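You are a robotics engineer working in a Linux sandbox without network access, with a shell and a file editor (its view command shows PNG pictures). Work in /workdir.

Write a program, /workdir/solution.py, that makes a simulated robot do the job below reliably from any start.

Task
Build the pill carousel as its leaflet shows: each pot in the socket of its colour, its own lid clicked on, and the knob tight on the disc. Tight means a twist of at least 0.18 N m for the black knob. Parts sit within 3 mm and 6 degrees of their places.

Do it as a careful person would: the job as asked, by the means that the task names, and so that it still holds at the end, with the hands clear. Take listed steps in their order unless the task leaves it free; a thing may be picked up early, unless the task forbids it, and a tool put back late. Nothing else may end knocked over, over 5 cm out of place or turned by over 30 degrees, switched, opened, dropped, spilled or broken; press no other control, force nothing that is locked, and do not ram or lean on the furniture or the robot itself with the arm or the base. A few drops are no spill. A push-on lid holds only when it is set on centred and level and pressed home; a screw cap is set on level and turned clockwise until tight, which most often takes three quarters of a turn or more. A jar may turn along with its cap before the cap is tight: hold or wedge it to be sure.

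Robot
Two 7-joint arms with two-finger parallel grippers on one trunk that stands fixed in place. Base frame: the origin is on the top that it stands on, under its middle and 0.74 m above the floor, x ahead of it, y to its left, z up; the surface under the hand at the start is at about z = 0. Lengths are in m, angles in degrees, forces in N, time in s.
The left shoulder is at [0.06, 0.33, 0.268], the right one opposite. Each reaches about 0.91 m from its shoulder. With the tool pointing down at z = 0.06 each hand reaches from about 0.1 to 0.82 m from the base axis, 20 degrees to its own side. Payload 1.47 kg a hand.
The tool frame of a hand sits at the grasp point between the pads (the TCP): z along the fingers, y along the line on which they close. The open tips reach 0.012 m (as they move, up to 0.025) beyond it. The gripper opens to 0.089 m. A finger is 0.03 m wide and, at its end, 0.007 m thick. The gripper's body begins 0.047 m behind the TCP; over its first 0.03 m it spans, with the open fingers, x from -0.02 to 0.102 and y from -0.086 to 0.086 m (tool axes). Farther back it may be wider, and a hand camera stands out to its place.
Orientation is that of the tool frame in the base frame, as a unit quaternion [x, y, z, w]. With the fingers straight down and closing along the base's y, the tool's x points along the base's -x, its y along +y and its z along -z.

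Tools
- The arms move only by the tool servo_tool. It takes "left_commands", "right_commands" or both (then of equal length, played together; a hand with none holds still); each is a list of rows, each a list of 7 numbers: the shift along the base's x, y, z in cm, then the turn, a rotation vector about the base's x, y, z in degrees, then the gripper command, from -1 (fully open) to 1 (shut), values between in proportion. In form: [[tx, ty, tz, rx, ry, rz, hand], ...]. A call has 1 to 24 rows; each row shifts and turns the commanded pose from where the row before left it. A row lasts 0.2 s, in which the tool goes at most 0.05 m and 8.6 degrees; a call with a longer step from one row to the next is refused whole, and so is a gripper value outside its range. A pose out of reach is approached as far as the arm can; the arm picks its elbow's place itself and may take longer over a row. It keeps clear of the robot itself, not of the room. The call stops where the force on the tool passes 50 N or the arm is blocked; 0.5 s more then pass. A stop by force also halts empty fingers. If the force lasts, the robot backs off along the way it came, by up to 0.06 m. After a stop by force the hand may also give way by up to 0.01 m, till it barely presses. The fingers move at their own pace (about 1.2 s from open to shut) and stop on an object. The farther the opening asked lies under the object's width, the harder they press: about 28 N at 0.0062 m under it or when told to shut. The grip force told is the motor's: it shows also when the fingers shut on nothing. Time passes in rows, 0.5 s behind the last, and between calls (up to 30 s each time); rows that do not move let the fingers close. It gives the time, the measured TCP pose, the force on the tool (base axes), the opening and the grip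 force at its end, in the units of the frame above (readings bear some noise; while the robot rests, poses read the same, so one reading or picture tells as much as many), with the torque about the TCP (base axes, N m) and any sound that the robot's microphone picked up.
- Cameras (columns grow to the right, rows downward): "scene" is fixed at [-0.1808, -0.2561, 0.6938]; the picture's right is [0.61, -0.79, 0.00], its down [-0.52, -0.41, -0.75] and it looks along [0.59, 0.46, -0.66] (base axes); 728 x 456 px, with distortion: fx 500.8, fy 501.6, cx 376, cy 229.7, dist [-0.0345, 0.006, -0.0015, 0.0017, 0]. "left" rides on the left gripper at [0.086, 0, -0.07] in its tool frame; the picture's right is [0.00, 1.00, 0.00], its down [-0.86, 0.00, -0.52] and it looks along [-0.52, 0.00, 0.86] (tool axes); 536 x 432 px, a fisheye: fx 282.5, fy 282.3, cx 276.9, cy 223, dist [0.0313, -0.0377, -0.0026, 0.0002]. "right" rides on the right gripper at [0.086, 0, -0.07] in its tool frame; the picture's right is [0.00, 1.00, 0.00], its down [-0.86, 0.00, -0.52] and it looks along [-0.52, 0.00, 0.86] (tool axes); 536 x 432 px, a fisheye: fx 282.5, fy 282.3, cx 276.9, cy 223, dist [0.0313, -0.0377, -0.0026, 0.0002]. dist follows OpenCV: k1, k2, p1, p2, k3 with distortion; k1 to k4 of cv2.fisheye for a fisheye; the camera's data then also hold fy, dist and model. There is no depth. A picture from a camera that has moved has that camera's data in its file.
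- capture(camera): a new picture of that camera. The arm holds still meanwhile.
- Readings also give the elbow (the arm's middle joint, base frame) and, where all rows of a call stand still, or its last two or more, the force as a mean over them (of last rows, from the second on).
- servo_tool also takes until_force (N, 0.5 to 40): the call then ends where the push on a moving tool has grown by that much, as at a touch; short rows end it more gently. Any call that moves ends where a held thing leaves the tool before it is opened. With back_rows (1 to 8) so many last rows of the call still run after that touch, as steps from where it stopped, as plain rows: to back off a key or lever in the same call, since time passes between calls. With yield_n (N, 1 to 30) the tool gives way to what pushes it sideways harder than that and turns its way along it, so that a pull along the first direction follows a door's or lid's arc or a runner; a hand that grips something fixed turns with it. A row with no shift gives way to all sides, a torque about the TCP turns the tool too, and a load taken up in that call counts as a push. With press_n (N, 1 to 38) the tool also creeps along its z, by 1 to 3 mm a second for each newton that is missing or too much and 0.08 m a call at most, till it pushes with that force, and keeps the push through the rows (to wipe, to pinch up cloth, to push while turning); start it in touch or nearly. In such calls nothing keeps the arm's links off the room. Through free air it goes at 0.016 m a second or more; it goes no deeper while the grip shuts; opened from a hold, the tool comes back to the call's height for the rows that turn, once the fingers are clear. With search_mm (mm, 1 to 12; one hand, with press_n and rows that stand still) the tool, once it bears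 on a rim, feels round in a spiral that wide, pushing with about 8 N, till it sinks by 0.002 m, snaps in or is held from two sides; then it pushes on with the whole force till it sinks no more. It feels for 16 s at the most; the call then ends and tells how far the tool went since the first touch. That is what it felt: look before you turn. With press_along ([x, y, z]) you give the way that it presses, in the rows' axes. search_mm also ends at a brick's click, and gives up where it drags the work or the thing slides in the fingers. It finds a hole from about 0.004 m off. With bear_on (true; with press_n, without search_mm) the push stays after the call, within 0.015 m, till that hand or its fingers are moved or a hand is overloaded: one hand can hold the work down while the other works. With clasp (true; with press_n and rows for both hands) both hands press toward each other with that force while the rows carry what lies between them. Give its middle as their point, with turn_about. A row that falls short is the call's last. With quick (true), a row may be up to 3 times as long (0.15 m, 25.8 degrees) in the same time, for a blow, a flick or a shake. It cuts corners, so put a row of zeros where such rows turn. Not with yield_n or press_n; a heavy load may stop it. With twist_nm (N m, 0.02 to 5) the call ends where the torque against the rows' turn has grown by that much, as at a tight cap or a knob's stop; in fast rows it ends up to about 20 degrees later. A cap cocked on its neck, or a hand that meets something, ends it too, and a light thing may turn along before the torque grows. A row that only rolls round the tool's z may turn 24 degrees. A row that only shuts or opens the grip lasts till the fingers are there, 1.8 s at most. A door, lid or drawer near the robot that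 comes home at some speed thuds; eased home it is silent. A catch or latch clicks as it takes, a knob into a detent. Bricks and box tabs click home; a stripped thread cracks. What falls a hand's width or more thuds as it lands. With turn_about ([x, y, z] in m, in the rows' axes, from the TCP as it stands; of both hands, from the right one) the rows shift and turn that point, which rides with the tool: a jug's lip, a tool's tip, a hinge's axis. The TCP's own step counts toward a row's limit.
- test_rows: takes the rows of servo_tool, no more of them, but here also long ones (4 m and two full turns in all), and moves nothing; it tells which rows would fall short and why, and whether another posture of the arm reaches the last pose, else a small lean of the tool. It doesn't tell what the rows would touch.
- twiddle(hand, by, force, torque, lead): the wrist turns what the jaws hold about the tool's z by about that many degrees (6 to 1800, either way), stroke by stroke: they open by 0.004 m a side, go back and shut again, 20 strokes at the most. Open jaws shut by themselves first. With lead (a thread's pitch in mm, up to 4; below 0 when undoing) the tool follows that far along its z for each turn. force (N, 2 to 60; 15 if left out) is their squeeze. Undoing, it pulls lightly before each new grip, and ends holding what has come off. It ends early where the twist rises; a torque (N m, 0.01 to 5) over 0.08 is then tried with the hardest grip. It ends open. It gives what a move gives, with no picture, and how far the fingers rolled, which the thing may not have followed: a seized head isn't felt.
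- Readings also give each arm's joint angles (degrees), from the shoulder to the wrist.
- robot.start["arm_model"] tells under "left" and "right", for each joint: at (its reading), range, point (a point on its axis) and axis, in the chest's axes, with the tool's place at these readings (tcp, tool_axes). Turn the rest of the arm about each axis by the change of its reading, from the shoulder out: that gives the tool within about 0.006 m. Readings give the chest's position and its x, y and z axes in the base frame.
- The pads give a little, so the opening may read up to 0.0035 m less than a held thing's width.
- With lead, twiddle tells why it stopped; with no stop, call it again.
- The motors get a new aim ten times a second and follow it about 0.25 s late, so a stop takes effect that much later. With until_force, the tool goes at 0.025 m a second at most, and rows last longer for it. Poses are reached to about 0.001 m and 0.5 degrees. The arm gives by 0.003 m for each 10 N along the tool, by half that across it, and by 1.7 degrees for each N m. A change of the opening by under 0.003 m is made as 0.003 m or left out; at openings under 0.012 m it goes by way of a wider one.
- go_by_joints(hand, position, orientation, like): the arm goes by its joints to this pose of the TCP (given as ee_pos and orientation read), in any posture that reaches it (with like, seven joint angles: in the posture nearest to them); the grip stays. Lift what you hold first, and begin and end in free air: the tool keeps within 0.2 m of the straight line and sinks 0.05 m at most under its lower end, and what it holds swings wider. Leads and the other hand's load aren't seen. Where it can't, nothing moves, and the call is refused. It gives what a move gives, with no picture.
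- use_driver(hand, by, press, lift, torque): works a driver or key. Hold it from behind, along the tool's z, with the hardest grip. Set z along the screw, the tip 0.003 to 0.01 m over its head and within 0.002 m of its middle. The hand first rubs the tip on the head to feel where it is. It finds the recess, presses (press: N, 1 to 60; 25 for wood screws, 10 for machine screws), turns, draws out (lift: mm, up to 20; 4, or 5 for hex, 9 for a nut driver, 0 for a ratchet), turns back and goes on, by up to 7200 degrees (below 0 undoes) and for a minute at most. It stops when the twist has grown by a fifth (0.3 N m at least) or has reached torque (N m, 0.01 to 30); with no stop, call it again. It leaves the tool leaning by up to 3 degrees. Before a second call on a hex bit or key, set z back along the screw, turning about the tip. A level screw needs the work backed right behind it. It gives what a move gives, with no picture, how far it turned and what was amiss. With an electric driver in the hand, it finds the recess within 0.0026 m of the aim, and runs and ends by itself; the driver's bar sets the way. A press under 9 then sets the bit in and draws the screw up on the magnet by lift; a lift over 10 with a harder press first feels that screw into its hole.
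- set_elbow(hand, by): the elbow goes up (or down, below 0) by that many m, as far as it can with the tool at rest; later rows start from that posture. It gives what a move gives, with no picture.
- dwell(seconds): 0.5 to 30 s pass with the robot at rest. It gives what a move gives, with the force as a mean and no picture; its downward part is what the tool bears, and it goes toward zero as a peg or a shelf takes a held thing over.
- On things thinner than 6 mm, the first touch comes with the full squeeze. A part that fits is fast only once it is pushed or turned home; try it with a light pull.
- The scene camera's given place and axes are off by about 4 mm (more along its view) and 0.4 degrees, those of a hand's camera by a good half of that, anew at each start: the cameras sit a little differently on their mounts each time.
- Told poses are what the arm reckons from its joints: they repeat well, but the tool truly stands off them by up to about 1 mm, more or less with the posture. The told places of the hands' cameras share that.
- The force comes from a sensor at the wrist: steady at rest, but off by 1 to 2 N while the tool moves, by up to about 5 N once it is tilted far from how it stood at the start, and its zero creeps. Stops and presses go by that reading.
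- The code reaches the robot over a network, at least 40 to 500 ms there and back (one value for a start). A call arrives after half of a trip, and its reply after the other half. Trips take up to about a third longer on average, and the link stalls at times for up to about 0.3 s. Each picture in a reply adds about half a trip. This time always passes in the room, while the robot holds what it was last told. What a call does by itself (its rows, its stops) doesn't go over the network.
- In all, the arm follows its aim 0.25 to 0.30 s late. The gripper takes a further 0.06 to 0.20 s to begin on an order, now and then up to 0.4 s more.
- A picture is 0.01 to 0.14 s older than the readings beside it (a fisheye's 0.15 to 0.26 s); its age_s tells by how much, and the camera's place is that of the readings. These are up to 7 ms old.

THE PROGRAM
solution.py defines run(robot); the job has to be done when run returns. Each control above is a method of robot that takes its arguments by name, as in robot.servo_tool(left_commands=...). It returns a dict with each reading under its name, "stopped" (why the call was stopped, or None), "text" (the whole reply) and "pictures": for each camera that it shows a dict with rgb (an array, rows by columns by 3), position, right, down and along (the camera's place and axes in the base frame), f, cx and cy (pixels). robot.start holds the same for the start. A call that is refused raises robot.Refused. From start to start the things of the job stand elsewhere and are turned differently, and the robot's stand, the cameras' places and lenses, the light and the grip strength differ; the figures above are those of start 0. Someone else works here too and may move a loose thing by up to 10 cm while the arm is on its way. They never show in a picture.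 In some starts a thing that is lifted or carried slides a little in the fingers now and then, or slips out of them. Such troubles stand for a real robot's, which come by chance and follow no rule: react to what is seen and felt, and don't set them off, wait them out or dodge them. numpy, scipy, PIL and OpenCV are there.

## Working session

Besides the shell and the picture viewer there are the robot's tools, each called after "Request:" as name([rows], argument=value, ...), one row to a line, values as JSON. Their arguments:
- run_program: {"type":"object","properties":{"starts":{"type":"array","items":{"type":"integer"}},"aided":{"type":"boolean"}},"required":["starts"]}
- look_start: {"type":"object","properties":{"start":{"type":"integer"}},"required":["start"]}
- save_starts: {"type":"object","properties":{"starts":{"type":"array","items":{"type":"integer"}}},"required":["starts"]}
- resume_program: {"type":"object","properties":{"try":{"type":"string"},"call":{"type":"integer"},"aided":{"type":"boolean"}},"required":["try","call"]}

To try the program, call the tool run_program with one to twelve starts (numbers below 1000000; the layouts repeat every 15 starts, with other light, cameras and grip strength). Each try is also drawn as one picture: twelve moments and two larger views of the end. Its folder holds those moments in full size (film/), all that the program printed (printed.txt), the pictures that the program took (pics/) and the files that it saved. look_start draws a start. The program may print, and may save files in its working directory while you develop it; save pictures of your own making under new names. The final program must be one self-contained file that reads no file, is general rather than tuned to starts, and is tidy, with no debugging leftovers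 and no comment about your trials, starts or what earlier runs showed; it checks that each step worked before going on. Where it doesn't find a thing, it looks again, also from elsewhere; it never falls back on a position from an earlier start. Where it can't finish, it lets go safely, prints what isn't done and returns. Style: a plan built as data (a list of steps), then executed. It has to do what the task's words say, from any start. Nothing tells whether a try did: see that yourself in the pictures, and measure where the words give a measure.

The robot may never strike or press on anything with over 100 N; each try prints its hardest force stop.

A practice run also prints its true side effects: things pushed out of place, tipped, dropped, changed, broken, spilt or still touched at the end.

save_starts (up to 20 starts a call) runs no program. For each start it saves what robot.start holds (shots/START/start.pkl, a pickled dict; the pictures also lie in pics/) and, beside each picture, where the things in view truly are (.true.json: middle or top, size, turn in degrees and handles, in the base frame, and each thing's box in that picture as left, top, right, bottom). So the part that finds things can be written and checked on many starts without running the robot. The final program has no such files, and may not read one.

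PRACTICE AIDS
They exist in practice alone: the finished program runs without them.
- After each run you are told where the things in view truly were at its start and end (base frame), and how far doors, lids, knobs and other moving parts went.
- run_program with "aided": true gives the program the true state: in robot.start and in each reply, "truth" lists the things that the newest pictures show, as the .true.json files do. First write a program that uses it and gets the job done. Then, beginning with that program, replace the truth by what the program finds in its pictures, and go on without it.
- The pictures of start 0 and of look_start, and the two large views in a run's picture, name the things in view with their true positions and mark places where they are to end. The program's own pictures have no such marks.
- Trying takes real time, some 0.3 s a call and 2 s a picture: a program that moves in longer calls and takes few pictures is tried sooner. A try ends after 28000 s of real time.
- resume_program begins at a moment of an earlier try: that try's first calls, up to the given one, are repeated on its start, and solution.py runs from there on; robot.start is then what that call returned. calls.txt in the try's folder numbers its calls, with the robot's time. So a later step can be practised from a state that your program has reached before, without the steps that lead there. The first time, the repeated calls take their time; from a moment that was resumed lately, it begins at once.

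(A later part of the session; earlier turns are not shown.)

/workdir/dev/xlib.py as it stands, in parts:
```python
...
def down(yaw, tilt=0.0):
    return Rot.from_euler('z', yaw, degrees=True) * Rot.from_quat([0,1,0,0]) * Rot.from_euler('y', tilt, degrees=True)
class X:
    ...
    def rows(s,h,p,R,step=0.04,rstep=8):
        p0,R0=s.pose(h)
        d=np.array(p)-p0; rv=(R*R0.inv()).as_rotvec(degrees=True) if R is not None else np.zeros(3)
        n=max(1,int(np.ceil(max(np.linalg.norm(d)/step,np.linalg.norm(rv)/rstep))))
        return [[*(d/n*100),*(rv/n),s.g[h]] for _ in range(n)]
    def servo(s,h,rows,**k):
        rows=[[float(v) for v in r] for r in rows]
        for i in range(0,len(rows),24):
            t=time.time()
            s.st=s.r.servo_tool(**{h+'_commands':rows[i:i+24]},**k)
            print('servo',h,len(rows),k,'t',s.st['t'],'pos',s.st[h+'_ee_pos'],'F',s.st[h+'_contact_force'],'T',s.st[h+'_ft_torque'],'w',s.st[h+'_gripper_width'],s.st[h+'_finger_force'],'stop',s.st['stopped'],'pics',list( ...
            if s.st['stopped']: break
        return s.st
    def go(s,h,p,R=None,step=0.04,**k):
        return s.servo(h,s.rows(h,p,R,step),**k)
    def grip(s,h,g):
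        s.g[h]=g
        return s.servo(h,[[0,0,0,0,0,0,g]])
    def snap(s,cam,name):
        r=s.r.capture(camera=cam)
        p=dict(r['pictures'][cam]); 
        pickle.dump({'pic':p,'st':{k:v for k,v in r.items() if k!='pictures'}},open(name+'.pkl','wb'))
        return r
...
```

View /workdir/v/a.png

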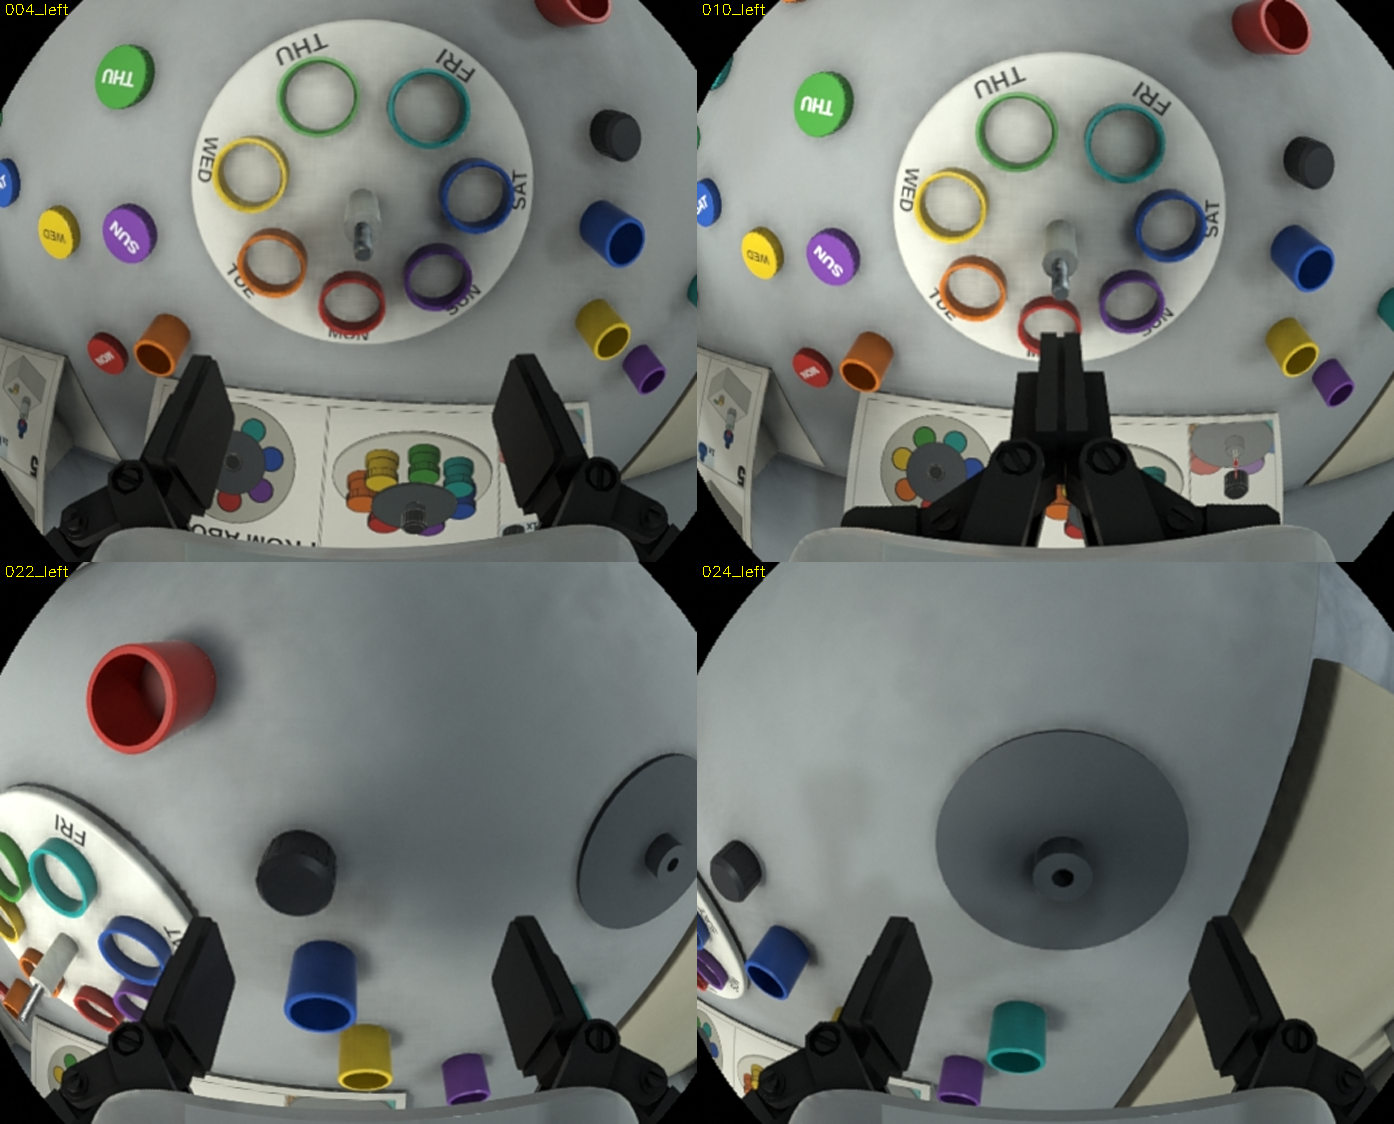

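```bash
cd /workdir; cat dev/xlib.py - > solution.py <<'EOF'
def pose(S, th, r, z, phi, tilt):
    u=np.array([np.cos(np.radians(th)),np.sin(np.radians(th)),0]); t=np.array([-u[1],u[0],0])
    R=Rot.from_rotvec(t*tilt,degrees=True)*down(th+180+phi)
    return S+u*r+[0,0,z],R
def test(x,h,poses):
    p,R=x.pose(h); rows=[]
    for q,Q in poses:
        rows.append([float(v) for v in [*((q-p)*100),*(Q*R.inv()).as_rotvec(degrees=True),x.g[h]]]); p,R=q,Q
    t=time.time()
    r=x.r.test_rows(**{h+'_commands':rows})
    return r['text'].replace('hand would fall short: ','').replace('degrees','d')+' %.1fs'%(time.time()-t)
def run(robot):
    x=X(robot); S=np.array([0.06,0.33,0])
    x.go('left',*pose(S,50,0.36,0.25,-90,0)); x.grip('left',-0.2)
    x.go('left',*pose(S,50,0.36,0.2,0,0)); print(x.st['text'][:420])
    for phi in (0,90,165):
      for tilt in (0,15,30,45):
        for z in (0.03,0.07,0.14):
            print(phi,tilt,z,test(x,'left',[pose(S,50,0.3,z,phi,tilt),pose(S,50,0.07,z,phi,tilt)]))
    for r in (0.18,0.16,0.14,0.12,0.10):
        for phi in (0,90):
            print('r',r,phi,test(x,'left',[pose(S,50,0.3,0.07,phi,0),pose(S,50,r,0.07,phi,0)]))
    for tilt in (0,-15,-30):
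        for z in (0.03,0.07,0.14):
            print('far',tilt,z,test(x,'left',[pose(S,50,0.3,z,0,tilt),pose(S,50,0.95,z,0,tilt)]))
    x.go('left',*pose(S,50,0.3,0.1,0,0)); print(x.st['left_joint angles'])
    x.go('left',*pose(S,50,0.2,0.1,0,0)); print(x.st['left_joint angles'])
    x.go('left',*pose(S,50,0.15,0.1,0,0)); print(x.st['left_joint angles'], x.st['text']); x.snap('scene','s1')
    x.go('left',*pose(S,50,0.3,0.1,0,0)); print(x.st['left_joint angles'])
    x.go('left',*pose(S,50,0.2,0.1,0,35)); print(x.st['left_joint angles'])
    x.go('left',*pose(S,50,0.1,0.07,0,35)); print(x.st['left_joint angles'], x.st['text']); x.snap('scene','s2'); x.snap('left','s3')
EOF
```

```text
(no output)
```

Request:
run_program(starts=[13])

```text
start 13: the program ran to its end; ended at 32 s after 67 calls; force stops 0; side effects: none; picture: runs/004_start13/film.png
truly, at the start (base frame, m): carousel base middle [0.328, 0.258, 0.041], turned -96.0 degrees; red pill pot middle [0.191, 0.377, 0.018], turned 132.0 degrees; orange pill pot middle [0.432, 0.102, 0.018], turned 91.0 degrees; yellow pill pot middle [0.42, 0.451, 0.018], turned -10.0 degrees; green pill pot middle [0.083, 0.467, 0.018], turned 146.0 degrees; teal pill pot middle [0.39, 0.587, 0.018], turned 109.0 degrees; blue pill pot middle [0.338, 0.428, 0.018], turned 87.0 degrees; purple pill pot middle [0.474, 0.533, 0.018], turned 149.0 degrees; grey locking disc middle [0.266, 0.613, 0.009], turned 128.0 degrees; red pot lid middle [0.458, 0.023, 0.006], turned -65.0 degrees; orange pot lid middle [0.132, 0.094, 0.006], turned 144.0 degrees; yellow pot lid middle [0.336, 0.019, 0.006], turned -107.0 degrees; green pot lid middle [0.235, 0.111, 0.006], turned -111.0 degrees; teal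 pot lid middle [0.167, -0.007, 0.006], turned -83.0 degrees; blue pot lid middle [0.282, -0.046, 0.006], turned 102.0 degrees; purple pot lid middle [0.343, 0.094, 0.006], turned -144.0 degrees
truly, at the end (base frame, m): carousel base middle [0.328, 0.258, 0.041], turned -96.0 degrees; red pill pot middle [0.191, 0.377, 0.018], turned 132.0 degrees; orange pill pot middle [0.432, 0.102, 0.018], turned 91.0 degrees; yellow pill pot middle [0.42, 0.451, 0.018], turned -10.0 degrees; green pill pot middle [0.083, 0.467, 0.018], turned 146.0 degrees; teal pill pot middle [0.39, 0.587, 0.018], turned 109.0 degrees; blue pill pot middle [0.338, 0.428, 0.018], turned 87.0 degrees; purple pill pot middle [0.474, 0.533, 0.018], turned 149.0 degrees; grey locking disc middle [0.266, 0.613, 0.009], turned 128.0 degrees; red pot lid middle [0.458, 0.023, 0.006], turned -65.0 degrees; orange pot lid middle [0.132, 0.094, 0.006], turned 144.0 degrees; yellow pot lid middle [0.336, 0.019, 0.006], turned -107.0 degrees; green pot lid middle [0.235, 0.111, 0.006], turned -111.0 degrees; teal pot lid middle [0.167, -0.007, 0.006], turned -83.0 degrees; blue pot lid middle [0.282, -0.046, 0.006], turned 102.0 degrees; purple pot lid middle [0.343, 0.094, 0.006], turned -144.0 degrees
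p None pics [] real 1.8
[-175.0, -109.3, 33.7, 123.1, 73.6, 146.9, 175.4] t: 27.8
left_ee_pos: [0.3086, 0.5858, 0.2642]
left_orientation: [0.83, -0.558, 0.0, 0.001]
left_contact_force: [-0.1, -0.2, 0.5]
left_ft_torque: [0.03, -0.01, 0.0]
left_gripper_width: 0.0528
left_finger_force: 0.0
left_joint angles: [-175.0, -109.3, 33.7, 123.1, 73.6, 146.9, 175.4]
left_elbow: [0.3521, 0.334, 0.212]
left hand out of reach, approached as far as the arm can: row 1 (row 1: joint 1, 7 at its end (1 is at the shoulder); short by 0.016 m and 8.0 degrees)
right_ee_pos: [0.4583, 0.066, 0.2662]
right_orientation: [0.0, 1.0, 0.0, 0.0]
right_contact_force: [0.1, 0.1, 0.3]
right_ft_torque: [-0.02, 0.01, -0.01]
right_gripper_width: 0.0889
right_finger_force: 0.1
right_joint angles: [40.2, 16.9, 5.5, 89.3, -1.7, 73.9, -134.0]
right_elbow: [0.16, -0.2391, 0.5329]
left joints allow a turn about the tool's z of: [360.0, 0.0]
chest position: [0.0001, 0.0, 0.2681]
chest axes: [[1.0, 0.0, 0.0], [0.0, 1.0, 0.0], [0.0, 0.0, 1.0]]
servo left 15 {} t 29.4 pos [0.3074, 0.5856, 0.2632] F [0.3, -0.1, 0.5] T [0.03, 0.05, 0.0] w 0.0528 0.2 stop None pics [] real 2.0
[-175.1, -109.2, 34.0, 123.2, 73.5, 147.1, 175.6]
servo left 16 {} t 30.4 pos [0.306, 0.5846, 0.2633] F [-0.2, -0.1, 0.3] T [0.02, -0.02, 0.0] w 0.0528 0.0 stop None pics [] real 1.6
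[-174.9, -109.5, 33.9, 123.3, 72.8, 146.8, 175.3]
servo left 16 {} t 31.4 pos [0.3031, 0.5834, 0.2623] F [-0.1, 0.0, 0.6] T [-0.01, -0.01, 0.0] w 0.0528 0.0 stop None pics [] real 1.5
[-174.9, -109.7, 33.9, 123.8, 72.4, 146.8, 175.7] t: 31.4
left_ee_pos: [0.3031, 0.5834, 0.2623]
left_orientation: [0.837, -0.547, -0.003, 0.004]
left_contact_force: [-0.1, 0.0, 0.6]
left_ft_torque: [-0.01, -0.01, 0.0]
left_gripper_width: 0.0528
left_finger_force: 0.0
left_joint angles: [-174.9, -109.7, 33.9, 123.8, 72.4, 146.8, 175.7]
left_elbow: [0.352, 0.3329, 0.21]
left hand out of reach, approached as far as the arm can: row 1 (row 1: joint 1, 7 at its end (1 is at the shoulder); short by 0.017 m and 7.0 degrees)
right_ee_pos: [0.4583, 0.066, 0.2662]
right_orientation: [0.0, 1.0, 0.0, 0.0]
right_contact_force: [0.1, 0.0, 0.3]
right_ft_torque: [0.0, 0.01, 0.0]
right_gripper_width: 0.0889
right_finger_force: 0.0
right_joint angles: [40.2, 16.9, 5.5, 89.3, -1.7, 73.9, -134.0]
right_elbow: [0.16, -0.2391, 0.5329]
left joints allow a turn about the tool's z of: [360.0, 0.0]
chest position: [0.0001, 0.0, 0.2681]
chest axes: [[1.0, 0.0, 0.0], [0.0, 1.0, 0.0], [0.0, 0.0, 1.0]]
```

```bash
cd /workdir; cat >> dev/xlib.py <<'EOF'
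SH={'left':np.array([0.06,0.33,0]),'right':np.array([0.06,-0.33,0])}
def pose(h, th, r, z, phi, tilt):
    u=np.array([np.cos(np.radians(th)),np.sin(np.radians(th)),0]); t=np.array([-u[1],u[0],0])
    R=Rot.from_rotvec(t*tilt,degrees=True)*down(th+180+phi)
    return SH[h]+u*r+[0,0,z],R
def cyl(h,p,R):
    d=p-SH[h]; th=np.degrees(np.arctan2(d[1],d[0])); r=np.hypot(d[0],d[1])
    u=d*[1,1,0]/r; t=np.array([-u[1],u[0],0]); z=R.apply([0,0,1])
    tilt=np.degrees(np.arctan2(-z@u,-z[2]))
    xx=(Rot.from_rotvec(-t*tilt,degrees=True)*R).apply([1,0,0])
    phi=np.degrees(np.arctan2(xx@t,xx@u))
    return np.array([th,r,p[2],phi,tilt])
def gocyl(x,h,c,**k):
    p,R=x.pose(h); c0=cyl(h,p,R); c=np.array(c,float); d=c-c0
    n=int(np.ceil(max(np.hypot(np.hypot(np.radians(d[0])*max(c[1],c0[1]),d[1]),d[2])/0.04,(abs(d[0]+d[3])+abs(d[4]))/8,1)))
    rows=[]
    for i in range(1,n+1):
        q,Q=pose(h,*(c0+d*i/n)); rows.append([*((q-p)*100),*(Q*R.inv()).as_rotvec(degrees=True),x.g[h]]); p,R=q,Q
    return x.servo(h,rows,**k)
def test(x,h,poses):
    p,R=x.pose(h); rows=[]
    for q,Q in poses:
        rows.append([float(v) for v in [*((q-p)*100),*(Q*R.inv()).as_rotvec(degrees=True),x.g[h]]]); p,R=q,Q
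    r=x.r.test_rows(**{h+'_commands':rows})
    return r['text'].replace('hand would fall short: ','').replace('degrees','d').replace("the arm would meet the robot's body",'BODY').replace('no clear posture reaches the last pose from here','NOPOST')
EOF
cat dev/xlib.py - > solution.py <<'EOF'
def run(robot):
    x=X(robot); L='left'
    gocyl(x,L,[50,0.36,0.25,90,0]); x.grip('left',-0.2)
    gocyl(x,L,[50,0.36,0.2,0,0]); print(x.st['left_joint angles'])
    for phi in (0,90,165):
      for tilt in (0,15,30,45):
        for z in (0.03,0.07,0.14):
            print(phi,tilt,z,test(x,L,[pose(L,50,0.3,z,phi,tilt),pose(L,50,0.07,z,phi,tilt)]))
    for r in (0.18,0.16,0.14,0.12,0.10):
        for phi in (0,90):
            print('r',r,phi,test(x,L,[pose(L,50,0.3,0.07,phi,0),pose(L,50,r,0.07,phi,0)]))
    for tilt in (0,-15,-30):
        for z in (0.03,0.07,0.14):
            print('far',tilt,z,test(x,L,[pose(L,50,0.3,z,0,tilt),pose(L,50,0.95,z,0,tilt)]))
    for c in ([50,.3,.1,0,0],[50,.2,.1,0,0],[50,.15,.1,0,0],[50,.3,.1,0,0],[50,.2,.1,0,35],[50,.1,.07,0,35]):
        gocyl(x,L,c); print(c,x.st['left_joint angles'],[l for l in x.st['text'].split('\n') if 'reach' in l])
    x.snap('scene','s2'); x.snap('left','s3')
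EOF
```

```text
(no output)
```

Request:
run_program(starts=[13], aided=true)

```text
start 13: the program ran to its end; ended at 35 s after 66 calls; force stops 0; side effects: none; picture: runs/005_start13/film.png
truly, at the start (base frame, m): carousel base middle [0.328, 0.258, 0.041], turned -96.0 degrees; red pill pot middle [0.191, 0.377, 0.018], turned 132.0 degrees; orange pill pot middle [0.432, 0.102, 0.018], turned 91.0 degrees; yellow pill pot middle [0.42, 0.451, 0.018], turned -10.0 degrees; green pill pot middle [0.083, 0.467, 0.018], turned 146.0 degrees; teal pill pot middle [0.39, 0.587, 0.018], turned 109.0 degrees; blue pill pot middle [0.338, 0.428, 0.018], turned 87.0 degrees; purple pill pot middle [0.474, 0.533, 0.018], turned 149.0 degrees; grey locking disc middle [0.266, 0.613, 0.009], turned 128.0 degrees; red pot lid middle [0.458, 0.023, 0.006], turned -65.0 degrees; orange pot lid middle [0.132, 0.094, 0.006], turned 144.0 degrees; yellow pot lid middle [0.336, 0.019, 0.006], turned -107.0 degrees; green pot lid middle [0.235, 0.111, 0.006], turned -111.0 degrees; teal pot lid middle [0.167, -0.007, 0.006], turned -83.0 degrees; blue pot lid middle [0.282, -0.046, 0.006], turned 102.0 degrees; purple pot lid middle [0.343, 0.094, 0.006], turned -144.0 degrees
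truly, at the end (base frame, m): carousel base middle [0.328, 0.258, 0.041], turned -96.0 degrees; red pill pot middle [0.191, 0.377, 0.018], turned 132.0 degrees; orange pill pot middle [0.432, 0.102, 0.018], turned 91.0 degrees; yellow pill pot middle [0.42, 0.451, 0.018], turned -10.0 degrees; green pill pot middle [0.083, 0.467, 0.018], turned 146.0 degrees; teal pill pot middle [0.39, 0.587, 0.018], turned 109.0 degrees; blue pill pot middle [0.338, 0.428, 0.018], turned 87.0 degrees; purple pill pot middle [0.474, 0.533, 0.018], turned 149.0 degrees; grey locking disc middle [0.266, 0.613, 0.009], turned 128.0 degrees; red pot lid middle [0.458, 0.023, 0.006], turned -65.0 degrees; orange pot lid middle [0.132, 0.094, 0.006], turned 144.0 degrees; yellow pot lid middle [0.336, 0.019, 0.006], turned -107.0 degrees; green pot lid middle [0.235, 0.111, 0.006], turned -111.0 degrees; teal pot lid middle [0.167, -0.007, 0.006], turned -83.0 degrees; blue pot lid middle [0.282, -0.046, 0.006], turned 102.0 degrees; purple pot lid middle [0.343, 0.094, 0.006], turned -144.0 degrees
it does with the tool turned by [-15.0, -1.0, 0.0] d about the base axes)
r 0.12 90 left row 2 (row 2: joint 2, 4 at its end (1 is at the shoulder); short by 0.039 m and 0.0 d; NOPOST)
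r 0.1 0 left row 2 (row 2: joint 2, 4 at its end (1 is at the shoulder); short by 0.06 m and 0.0 d; NOPOST; it does with the tool turned by [-30.0, -3.0, 0.0] d about the base axes)
r 0.1 90 left row 2 (row 2: joint 2, 4 at its end (1 is at the shoulder); short by 0.06 m and 0.0 d; NOPOST)
far 0 0.03 left row 2 (row 2: the arm is stretched; short by 0.225 m and 0.0 d; NOPOST)
far 0 0.07 left row 2 (row 2: the arm is stretched; short by 0.226 m and 0.0 d; NOPOST)
far 0 0.14 left row 2 (row 2: the arm is stretched; short by 0.236 m and 0.0 d; NOPOST)
far -15 0.03 left row 2 (row 2: the arm is stretched; short by 0.164 m and 0.0 d; NOPOST)
far -15 0.07 left row 2 (row 2: the arm is stretched; short by 0.164 m and 0.0 d; NOPOST)
far -15 0.14 left row 2 (row 2: the arm is stretched; short by 0.17 m and 0.0 d; NOPOST)
far -30 0.03 left row 2 (row 2: the arm is stretched; short by 0.117 m and 0.0 d; NOPOST)
far -30 0.07 left row 2 (row 2: the arm is stretched; short by 0.114 m and 0.0 d; NOPOST)
far -30 0.14 left row 2 (row 2: the arm is stretched; short by 0.114 m and 0.0 d; NOPOST)
servo left 3 {} t 26.0 pos [0.2521, 0.5602, 0.1001] F [-0.4, -0.4, 0.7] T [0.05, -0.05, 0.01] w 0.0528 0.0 stop None pics [] real 2.2
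[50, 0.3, 0.1, 0, 0] [-37.8, -21.3, -13.5, 160.9, -7.4, 40.0, 5.4] []
servo left 3 {} t 27.5 pos [0.1892, 0.4829, 0.0997] F [0.1, 0.0, 0.4] T [0.01, 0.02, 0.0] w 0.0528 0.0 stop None pics [] real 3.0
[50, 0.2, 0.1, 0, 0] [-43.0, -51.9, -9.4, 178.6, -9.4, 53.1, 6.4] []
servo left 2 {} t 29.1 pos [0.157, 0.445, 0.1003] F [0.4, 0.5, 0.4] T [-0.07, 0.06, 0.0] w 0.0528 0.1 stop None pics [] real 2.6
[50, 0.15, 0.1, 0, 0] [-8.7, -102.3, -55.5, 181.3, -55.3, 101.1, 42.6] []
servo left 4 {} t 30.8 pos [0.2524, 0.5595, 0.0994] F [0.0, -0.8, -0.1] T [0.09, 0.01, 0.0] w 0.0528 0.0 stop None pics [] real 2.8
[50, 0.3, 0.1, 0, 0] [27.4, -77.0, -73.7, 153.8, -69.5, 85.9, 52.5] []
servo left 5 {} t 32.7 pos [0.1879, 0.4833, 0.1007] F [1.1, -1.0, 0.4] T [0.17, 0.09, -0.11] w 0.0528 0.1 stop None pics [] real 2.9
[50, 0.2, 0.1, 0, 35] [35.4, -71.5, -81.2, 145.6, -45.2, 101.9, 51.2] []
servo left 3 {} t 34.3 pos [0.1262, 0.4081, 0.0709] F [1.0, -0.7, 0.5] T [0.14, 0.09, -0.1] w 0.0528 0.0 stop None pics [] real 2.8
[50, 0.1, 0.07, 0, 35] [16.6, -76.3, -80.1, 165.2, -49.5, 101.2, 51.8] []
```

```bash
cd /workdir; cut -c1-230 $(ls -d runs/* | tail -1)/printed.txt | sed 's/left row . (row/(/; s/about the base axes//' | head -62
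```

```text
servo left 5 {} t 1.8 pos [0.2905, 0.6059, 0.2499] F [-0.2, 0.8, 0.6] T [-0.12, -0.03, 0.0] w 0.0889 0.1 stop None pics [] real 2.6
servo left 1 {} t 3.8 pos [0.2909, 0.6053, 0.2502] F [-0.2, -0.1, 0.5] T [0.02, -0.03, 0.0] w 0.0528 0.0 stop None pics [] real 2.5
servo left 12 {} t 7.0 pos [0.2914, 0.6058, 0.1995] F [-0.1, -0.2, 0.1] T [0.01, -0.02, 0.01] w 0.0528 0.1 stop None pics [] real 4.5
[-36.6, -19.8, -12.6, 141.2, -4.9, 58.3, 4.1]
0 0 0.03 ( 2: BODY; short by 0.114 m and 0.0 d; NOPOST)
0 0 0.07 ( 2: joint 2, 4 at its end (1 is at the shoulder); short by 0.09 m and 0.0 d; NOPOST)
0 0 0.14 ( 2: BODY; short by 0.06 m and 0.0 d; NOPOST)
0 15 0.03 ( 2: joint 4 at its end (1 is at the shoulder); short by 0.045 m and 0.0 d; NOPOST)
0 15 0.07 ( 2: BODY; short by 0.036 m and 0.0 d; NOPOST)
0 15 0.14 ( 2: BODY; short by 0.029 m and 0.0 d; NOPOST)
0 30 0.03 ( 2: BODY; short by 0.023 m and 0.0 d; NOPOST)
0 30 0.07 ( 2: BODY; short by 0.032 m and 0.0 d; NOPOST)
0 30 0.14 ( 2: BODY; short by 0.023 m and 0.0 d; NOPOST)
0 45 0.03 ( 2: BODY; short by 0.026 m and 0.0 d; NOPOST)
0 45 0.07 ( 2: BODY; short by 0.035 m and 0.0 d; NOPOST)
0 45 0.14 ( 2: BODY; short by 0.026 m and 0.0 d; NOPOST)
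90 0 0.03 ( 2: BODY; short by 0.112 m and 0.0 d; NOPOST)
90 0 0.07 ( 2: joint 2, 4 at its end (1 is at the shoulder); short by 0.09 m and 0.0 d; NOPOST)
90 0 0.14 ( 2: BODY; short by 0.075 m and 0.0 d; NOPOST)
90 15 0.03 ( 2: joint 4 at its end (1 is at the shoulder); short by 0.065 m and 0.0 d; NOPOST)
90 15 0.07 ( 2: BODY; short by 0.062 m and 0.0 d; NOPOST)
90 15 0.14 ( 2: BODY; short by 0.057 m and 0.0 d; NOPOST)
90 30 0.03 ( 2: BODY; short by 0.052 m and 0.0 d; NOPOST)
90 30 0.07 ( 2: BODY; short by 0.052 m and 0.0 d; NOPOST)
90 30 0.14 ( 2: BODY; short by 0.045 m and 0.0 d; NOPOST)
90 45 0.03 ( 2: BODY; short by 0.049 m and 0.0 d; NOPOST)
90 45 0.07 ( 2: BODY; short by 0.049 m and 0.0 d; NOPOST)
90 45 0.14 ( 2: BODY; short by 0.042 m and 0.0 d; NOPOST)
165 0 0.03 ( 2: joint 4 at its end (1 is at the shoulder); short by 0.137 m and 0.0 d; NOPOST)
165 0 0.07 ( 2: BODY; short by 0.127 m and 0.0 d; NOPOST)
165 0 0.14 ( 2: BODY; short by 0.098 m and 0.0 d; NOPOST)
165 15 0.03 ( 2: BODY; short by 0.08 m and 0.0 d; NOPOST)
165 15 0.07 ( 2: BODY; short by 0.079 m and 0.0 d; NOPOST)
165 15 0.14 ( 2: BODY; short by 0.079 m and 0.0 d; NOPOST)
165 30 0.03 ( 2: BODY; short by 0.05 m and 0.0 d; NOPOST)
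165 30 0.07 ( 2: BODY; short by 0.049 m and 0.0 d; NOPOST)
165 30 0.14 ( 2: BODY; short by 0.052 m and 0.0 d; NOPOST)
165 45 0.03 ( 2: BODY; short by 0.037 m and 0.0 d; NOPOST)
165 45 0.07 ( 2: BODY; short by 0.04 m and 0.0 d; NOPOST)
165 45 0.14 ( 2: BODY; short by 0.032 m and 0.0 d; NOPOST)
r 0.18 0 every row is in reach
r 0.18 90 every row is in reach
r 0.16 0 every row is in reach
r 0.16 90 every row is in reach
r 0.14 0 ( 2: joint 2, 4 at its end (1 is at the shoulder); short by 0.02 m and 0.0 d; another posture of the arm reaches the last pose)
r 0.14 90 ( 2: joint 2, 4 at its end (1 is at the shoulder); short by 0.02 m and 0.0 d; NOPOST; it does with the tool turned by [-11.0, 10.0, 0.0] d )
r 0.12 0 ( 2: joint 2, 4 at its end (1 is at the shoulder); short by 0.04 m and 0.0 d; NOPOST; it does with the tool turned by [-15.0, -1.0, 0.0] d )
r 0.12 90 ( 2: joint 2, 4 at its end (1 is at the shoulder); short by 0.039 m and 0.0 d; NOPOST)
r 0.1 0 ( 2: joint 2, 4 at its end (1 is at the shoulder); short by 0.06 m and 0.0 d; NOPOST; it does with the tool turned by [-30.0, -3.0, 0.0] d )
r 0.1 90 ( 2: joint 2, 4 at its end (1 is at the shoulder); short by 0.06 m and 0.0 d; NOPOST)
far 0 0.03 ( 2: the arm is stretched; short by 0.225 m and 0.0 d; NOPOST)
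far 0 0.07 ( 2: the arm is stretched; short by 0.226 m and 0.0 d; NOPOST)
far 0 0.14 ( 2: the arm is stretched; short by 0.236 m and 0.0 d; NOPOST)
far -15 0.03 ( 2: the arm is stretched; short by 0.164 m and 0.0 d; NOPOST)
far -15 0.07 ( 2: the arm is stretched; short by 0.164 m and 0.0 d; NOPOST)
far -15 0.14 ( 2: the arm is stretched; short by 0.17 m and 0.0 d; NOPOST)
far -30 0.03 ( 2: the arm is stretched; short by 0.117 m and 0.0 d; NOPOST)
far -30 0.07 ( 2: the arm is stretched; short by 0.114 m and 0.0 d; NOPOST)
far -30 0.14 ( 2: the arm is stretched; short by 0.114 m and 0.0 d; NOPOST)
servo left 3 {} t 26.0 pos [0.2521, 0.5602, 0.1001] F [-0.4, -0.4, 0.7] T [0.05, -0.05, 0.01] w 0.0528 0.0 stop None pics [] real 2.2
[50, 0.3, 0.1, 0, 0] [-37.8, -21.3, -13.5, 160.9, -7.4, 40.0, 5.4] []
servo left 3 {} t 27.5 pos [0.1892, 0.4829, 0.0997] F [0.1, 0.0, 0.4] T [0.01, 0.02, 0.0] w 0.0528 0.0 stop None pics [] real 3.0
```

```bash
cd /workdir; cat > dev/vlib.py <<'EOF'
import numpy as np, cv2, pickle, json
from scipy.spatial.transform import Rotation as Rot
from scipy.optimize import least_squares
from scipy.ndimage import map_coordinates
class Cam:
    def __init__(s,p):
        s.p=p; s.rgb=p['rgb']; s.o=np.array(p['position'],float)
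        s.R=np.array([p['right'],p['down'],p['along']],float).T
    def proj(s,P):
        p=s.p; q=(np.asarray(P)-s.o)@s.R; k=p['dist']
        if p['model']=='fisheye':
            r=np.hypot(q[...,0],q[...,1])+1e-12; t=np.arctan2(r,q[...,2]); t2=t*t
            d=t*(1+t2*(k[0]+t2*(k[1]+t2*(k[2]+t2*k[3]))))/r
            x,y=q[...,0]*d,q[...,1]*d
        else:
            a,b=q[...,0]/q[...,2],q[...,1]/q[...,2]; r2=a*a+b*b; g=1+r2*(k[0]+r2*(k[1]+r2*k[4]))
            x=a*g+2*k[2]*a*b+k[3]*(r2+2*a*a); y=b*g+k[2]*(r2+2*b*b)+2*k[3]*a*b
        return np.stack([p['f']*x+p['cx'],p['fy']*y+p['cy']],-1)
def load(f):
    d=pickle.load(open(f,'rb')); c=Cam(d['pic']); c.st=d['st']; return c
def circ(c,r,z,n=90):
    a=np.linspace(0,2*np.pi,n,endpoint=False)
    return np.stack([c[0]+r*np.cos(a),c[1]+r*np.sin(a),z+0*a],-1)
def draw(cam,curves,box=None,s=4,gamma=1):
    im=cam.rgb[:,:,::-1]
    im=(255*(im/255.)**gamma).astype(np.uint8)
    x0,y0,x1,y1=box or (0,0,im.shape[1],im.shape[0])
    im=cv2.resize(im[y0:y1,x0:x1],None,fx=s,fy=s,interpolation=cv2.INTER_CUBIC)
    for P in curves:
        for u,v in cam.proj(P):
            cv2.circle(im,(int(round((u-x0+.5)*s-.5)),int(round((v-y0+.5)*s-.5))),1,(255,0,255),-1)
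    return im
EOF
cat > dev/t1.py <<'EOF'
from vlib import *
c=load('../runs/003_start13/a3.pkl'); b=np.array([0.328,0.258])
cur=[circ(b,0.106,0.008),circ(b,0.009,0.05,20),circ(b,0.004,0.082,12)]
for i in range(7):
    a=np.radians(-96+90-i*360/7); q=b+0.066*np.array([np.cos(a),np.sin(a)])
    cur+=[circ(q,0.019,0.018,30),circ(q,0.022,0.018,30)]
cv2.imwrite('../v/a.png',draw(c,cur,(115,30,440,315),4))
EOF
cd dev; python3 t1.py
```

```text
(no output)
```

View /workdir/v/a.png

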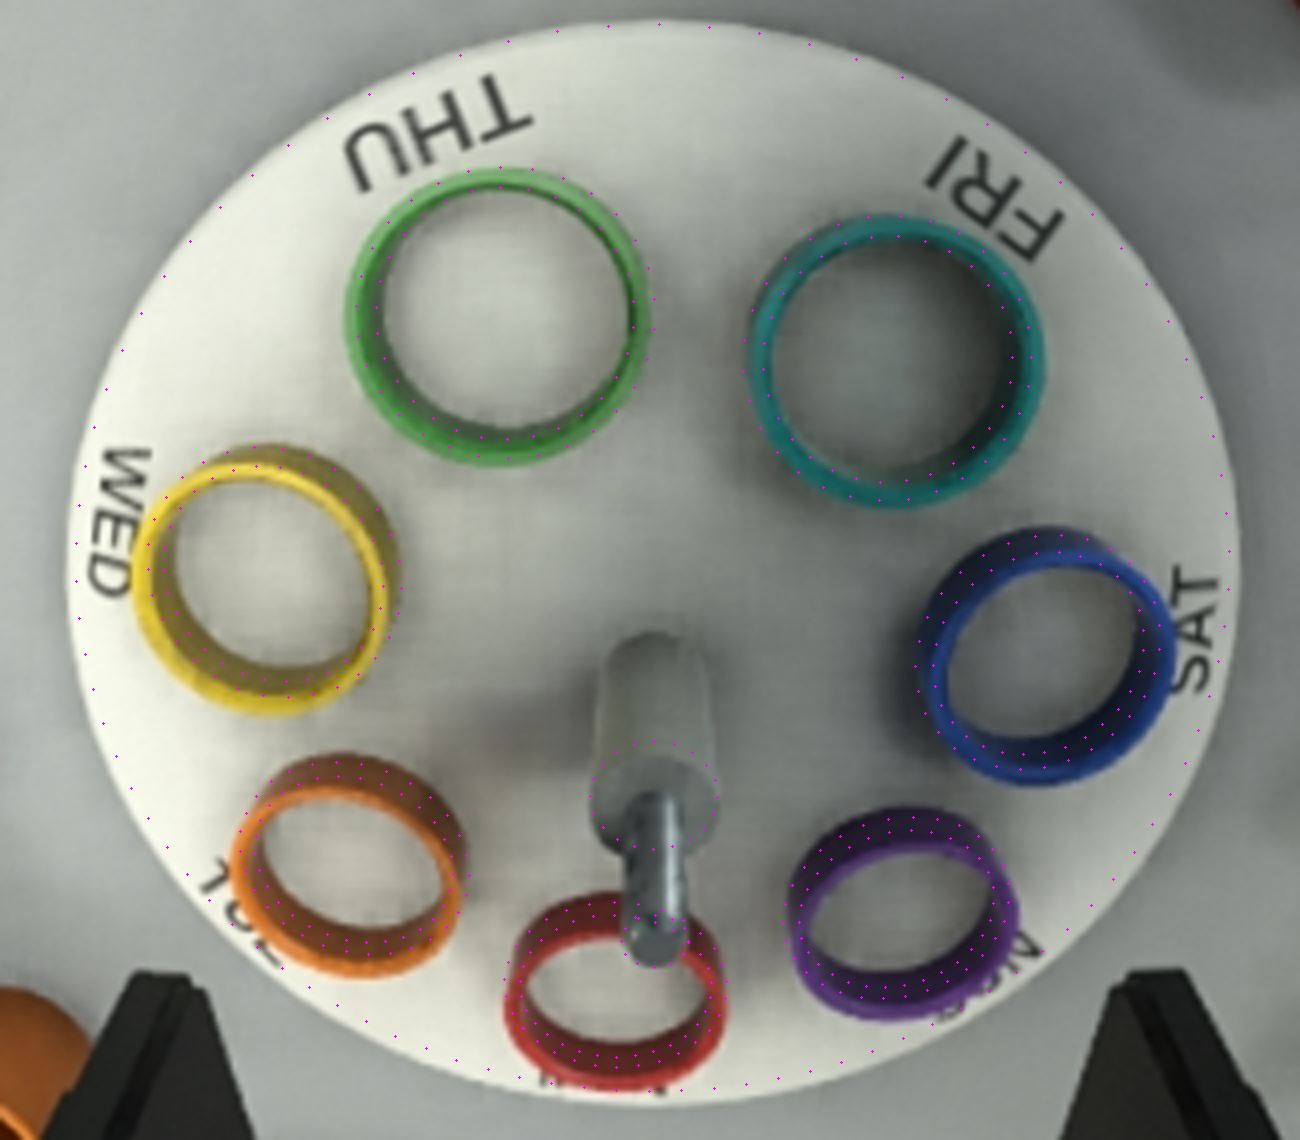

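```bash
cd /workdir; cat > dev/xlib.py <<'EOF'
import numpy as np, time, pickle, cv2
from scipy.spatial.transform import Rotation as Rot
SH={'left':np.array([0.06,0.33,0]),'right':np.array([0.06,-0.33,0])}
LOG=open('log.txt','w')
def say(*a): print(*a,file=LOG,flush=True)
def down(yaw, tilt=0.0):
    return Rot.from_euler('z', yaw, degrees=True) * Rot.from_quat([0,1,0,0]) * Rot.from_euler('y', tilt, degrees=True)
def wrap(a): return (a+180)%360-180
class X:
    def __init__(s, robot):
        s.r=robot; s.st=robot.start; s.g={h:1-2*min(s.st[h+'_gripper_width'],.089)/.089 if s.st[h+'_finger_force']<5 else 1.0 for h in SH}; s.cmd={h:s.pose(h) for h in SH}
    def pose(s,h):
        return np.array(s.st[h+'_ee_pos']), Rot.from_quat(s.st[h+'_orientation'])
    def rep(s,h,what):
        st=s.st; ex=[l for l in st['text'].split('\n') if not l.startswith(('left_','right_','chest','t:','left joints','right joints'))]
        say(what,'t',st['t'],'p',st[h+'_ee_pos'],'F',st[h+'_contact_force'],'T',st[h+'_ft_torque'],'w',st[h+'_gripper_width'],st[h+'_finger_force'],' | '.join(e[:260].replace('; the commanded pose now lies on the row\'s line, as far along as the tool got','') for e in ex))
    def servo(s,h,rows,**k):
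        rows=[[float(v) for v in r] for r in rows]
        for i in range(0,len(rows),24):
            s.st=s.r.servo_tool(**{h+'_commands':rows[i:i+24]},**k); s.rep(h,'servo %s %d %s'%(h,len(rows),k or ''))
            p,R=s.cmd[h]
            for r in rows[i:i+24]: p=p+np.array(r[:3])/100; R=Rot.from_rotvec(r[3:6],degrees=True)*R
            s.cmd[h]=(p,R)
            if s.st['stopped'] or 'press_n' in k: s.cmd[h]=s.pose(h); break
        return s.st
    def go(s,h,q,yaw=None,tilt=0,step=0.04,rest=0,**k):
        p,R=s.cmd[h]; q=np.array(q,float)
        y=R.apply([0,1,0]); y0=np.degrees(np.arctan2(-y[0],y[1])); t0=(down(y0).inv()*R).as_rotvec(degrees=True)[1]
        th=lambda a:np.degrees(np.arctan2(*(a-SH[h])[1::-1]))
        if yaw is None: yaw=y0; tilt=t0
        dy=wrap(yaw-180-th(q))+th(q)-wrap(y0-180-th(p))-th(p)
        n=int(np.ceil(max(np.linalg.norm(q-p)/step,(abs(dy)+abs(tilt-t0))/8,1))); rows=[]; p0=p
        for i in range(1,n+1):
            a=p0+(q-p0)*i/n; A=down(y0+dy*i/n,t0+(tilt-t0)*i/n)
            rows.append([*((a-p)*100),*(A*R.inv()).as_rotvec(degrees=True),s.g[h]]); p,R=a,A
        return s.servo(h,rows+[[0]*6+[s.g[h]]]*rest,**k)
    def still(s,h,n=2,**k): return s.servo(h,[[0]*6+[s.g[h]]]*n,**k)
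    def grip(s,h,w):
        s.g[h]=float(np.clip(1-2*w/0.089,-1,1)); return s.still(h,1)
    def snap(s,cam,name):
        r=s.r.capture(camera=cam)
        pickle.dump({'pic':dict(r['pictures'][cam]),'st':{k:v for k,v in r.items() if k!='pictures'}},open(name+'.pkl','wb'))
        return r
    def truth(s,r=None):
        return {t['name']:t for t in (r or s.r.start)['truth']}
EOF
cat dev/xlib.py - > solution.py <<'EOF'
def run(robot):
    x=X(robot); L='left'; T=x.truth(); B=T['carousel base']; b=np.array(B['centre'][:2])
    COL='red orange yellow green teal blue purple'.split()
    sock=lambda c:b+0.066*np.array([f(np.radians(B['yaw']+90-COL.index(c)*360/7)) for f in (np.cos,np.sin)])
    x.st=robot.go_by_joints(hand=L,position=[0.36,0.40,0.25],orientation=down(100).as_quat().tolist(),like=[-13,-30,0,140,0,70,-93]); x.rep(L,'gbj'); say(x.st['left_joint angles']); x.cmd[L]=(np.array([0.36,0.4,0.25]),down(100))
    x.grip(L,0.089)
    for i,(yaw,off,z) in enumerate([(90,0.0,0.16),(90,0.05,0.115),(180,0.03,0.13),(270,0.0,0.16),(270,0.05,0.115),(320,0.03,0.13)]):
        d=np.array([np.cos(np.radians(yaw)),np.sin(np.radians(yaw))])
        x.go(L,[*(b+off*d),z],yaw,rest=2); x.snap(L,'b%d'%i)
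    x.grip(L,0)
    for p in (sock('blue'),b+0.099*np.array([np.cos(np.radians(70)),np.sin(np.radians(70))])):
        x.go(L,[*p,0.12],160); 
        if p[1]<b[1]+0.08: p=p+0.02*np.array([np.cos(np.radians(70)),np.sin(np.radians(70))])
        x.go(L,[*p,0.06],160); x.go(L,[*p,0.02],step=0.002,until_force=2); x.still(L,3); x.go(L,[*p,0.12],160)
    x.grip(L,0.06)
    p=np.array(T['yellow pill pot']['centre'][:2])
    for i,(yaw,z) in enumerate([(90,0.08),(180,0.08),(270,0.08)]):
        x.go(L,[*p,0.12],yaw); x.go(L,[*p,z],yaw,rest=2); x.snap(L,'p%d'%i)
    x.go(L,[*p,0.042],270,step=0.02,rest=1); x.grip(L,0); x.snap(L,'p3'); x.go(L,[*p,0.13],270,rest=2); x.snap(L,'p4')
    q=sock('yellow'); x.go(L,[*q,0.13],250); x.go(L,[*q,0.07],250,rest=2); x.snap(L,'p5')
    x.go(L,[*q,0.04],step=0.003,until_force=4); x.still(L,3); x.snap(L,'p6')
    x.grip(L,0.046); x.go(L,[*q,0.09],250,rest=2); say(x.truth(x.snap(L,'p7'))['yellow pill pot']); x.go(L,[*q,0.13],250)
    p=np.array(T['yellow pot lid']['centre'][:2]); x.grip(L,0.06)
    for i,(yaw,z) in enumerate([(90,0.06),(220,0.06)]):
        x.go(L,[*p,0.13],yaw); x.go(L,[*p,z],yaw,rest=2); x.snap(L,'l%d'%i)
    x.go(L,[*p,0.026],220,step=0.02,rest=1); x.grip(L,0); x.snap(L,'l2'); x.go(L,[*p,0.13],220,rest=2); x.snap(L,'l3')
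    x.go(L,[*q,0.13],250); x.go(L,[*q,0.085],250,rest=2); x.snap(L,'l4')
    x.go(L,[*q,0.05],step=0.002,until_force=3); x.still(L,3); x.snap(L,'l5')
    for f in (5,10,15,20,25,30): x.still(L,4,press_n=f)
    x.snap(L,'l6'); x.grip(L,0.052); x.go(L,[*q,0.1],250,rest=2); t=x.truth(x.snap(L,'l7')); say(t['yellow pill pot'],t['yellow pot lid'])
EOF
```

```text
(no output)
```

Request:
run_program(starts=[13], aided=true)

```text
start 13: the program ran to its end; ended at 130 s after 78 calls; force stops 2, the hardest at 74 N; side effects: none; picture: runs/006_start13/film.png
truly, at the start (base frame, m): carousel base middle [0.328, 0.258, 0.041], turned -96.0 degrees; red pill pot middle [0.191, 0.377, 0.018], turned 132.0 degrees; orange pill pot middle [0.432, 0.102, 0.018], turned 91.0 degrees; yellow pill pot middle [0.42, 0.451, 0.018], turned -10.0 degrees; green pill pot middle [0.083, 0.467, 0.018], turned 146.0 degrees; teal pill pot middle [0.39, 0.587, 0.018], turned 109.0 degrees; blue pill pot middle [0.338, 0.428, 0.018], turned 87.0 degrees; purple pill pot middle [0.474, 0.533, 0.018], turned 149.0 degrees; grey locking disc middle [0.266, 0.613, 0.009], turned 128.0 degrees; red pot lid middle [0.458, 0.023, 0.006], turned -65.0 degrees; orange pot lid middle [0.132, 0.094, 0.006], turned 144.0 degrees; yellow pot lid middle [0.336, 0.019, 0.006], turned -107.0 degrees; green pot lid middle [0.235, 0.111, 0.006], turned -111.0 degrees; teal pot lid middle [0.167, -0.007, 0.006], turned -83.0 degrees; blue pot lid middle [0.282, -0.046, 0.006], turned 102.0 degrees; purple pot lid middle [0.343, 0.094, 0.006], turned -144.0 degrees
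truly, at the end (base frame, m): carousel base middle [0.307, 0.318, 0.041], turned -123.0 degrees; red pill pot middle [0.191, 0.377, 0.018], turned 132.0 degrees; orange pill pot middle [0.432, 0.102, 0.018], turned 91.0 degrees; yellow pill pot middle [0.258, 0.272, 0.032], turned -11.0 degrees; green pill pot middle [0.083, 0.467, 0.018], turned 146.0 degrees; teal pill pot middle [0.39, 0.587, 0.018], turned 109.0 degrees; blue pill pot middle [0.342, 0.441, 0.018], turned 91.0 degrees; purple pill pot middle [0.474, 0.533, 0.018], turned 149.0 degrees; grey locking disc middle [0.266, 0.613, 0.009], turned 128.0 degrees; red pot lid middle [0.458, 0.023, 0.006], turned -65.0 degrees; orange pot lid middle [0.132, 0.094, 0.006], turned 144.0 degrees; yellow pot lid middle [0.336, 0.019, 0.006], turned -107.0 degrees; green pot lid middle [0.235, 0.111, 0.006], turned -111.0 degrees; teal pot lid middle [0.167, -0.007, 0.006], turned -83.0 degrees; blue pot lid middle [0.282, -0.046, 0.006], turned 102.0 degrees; purple pot lid middle [0.347, 0.089, 0.006], turned -127.0 degrees
```

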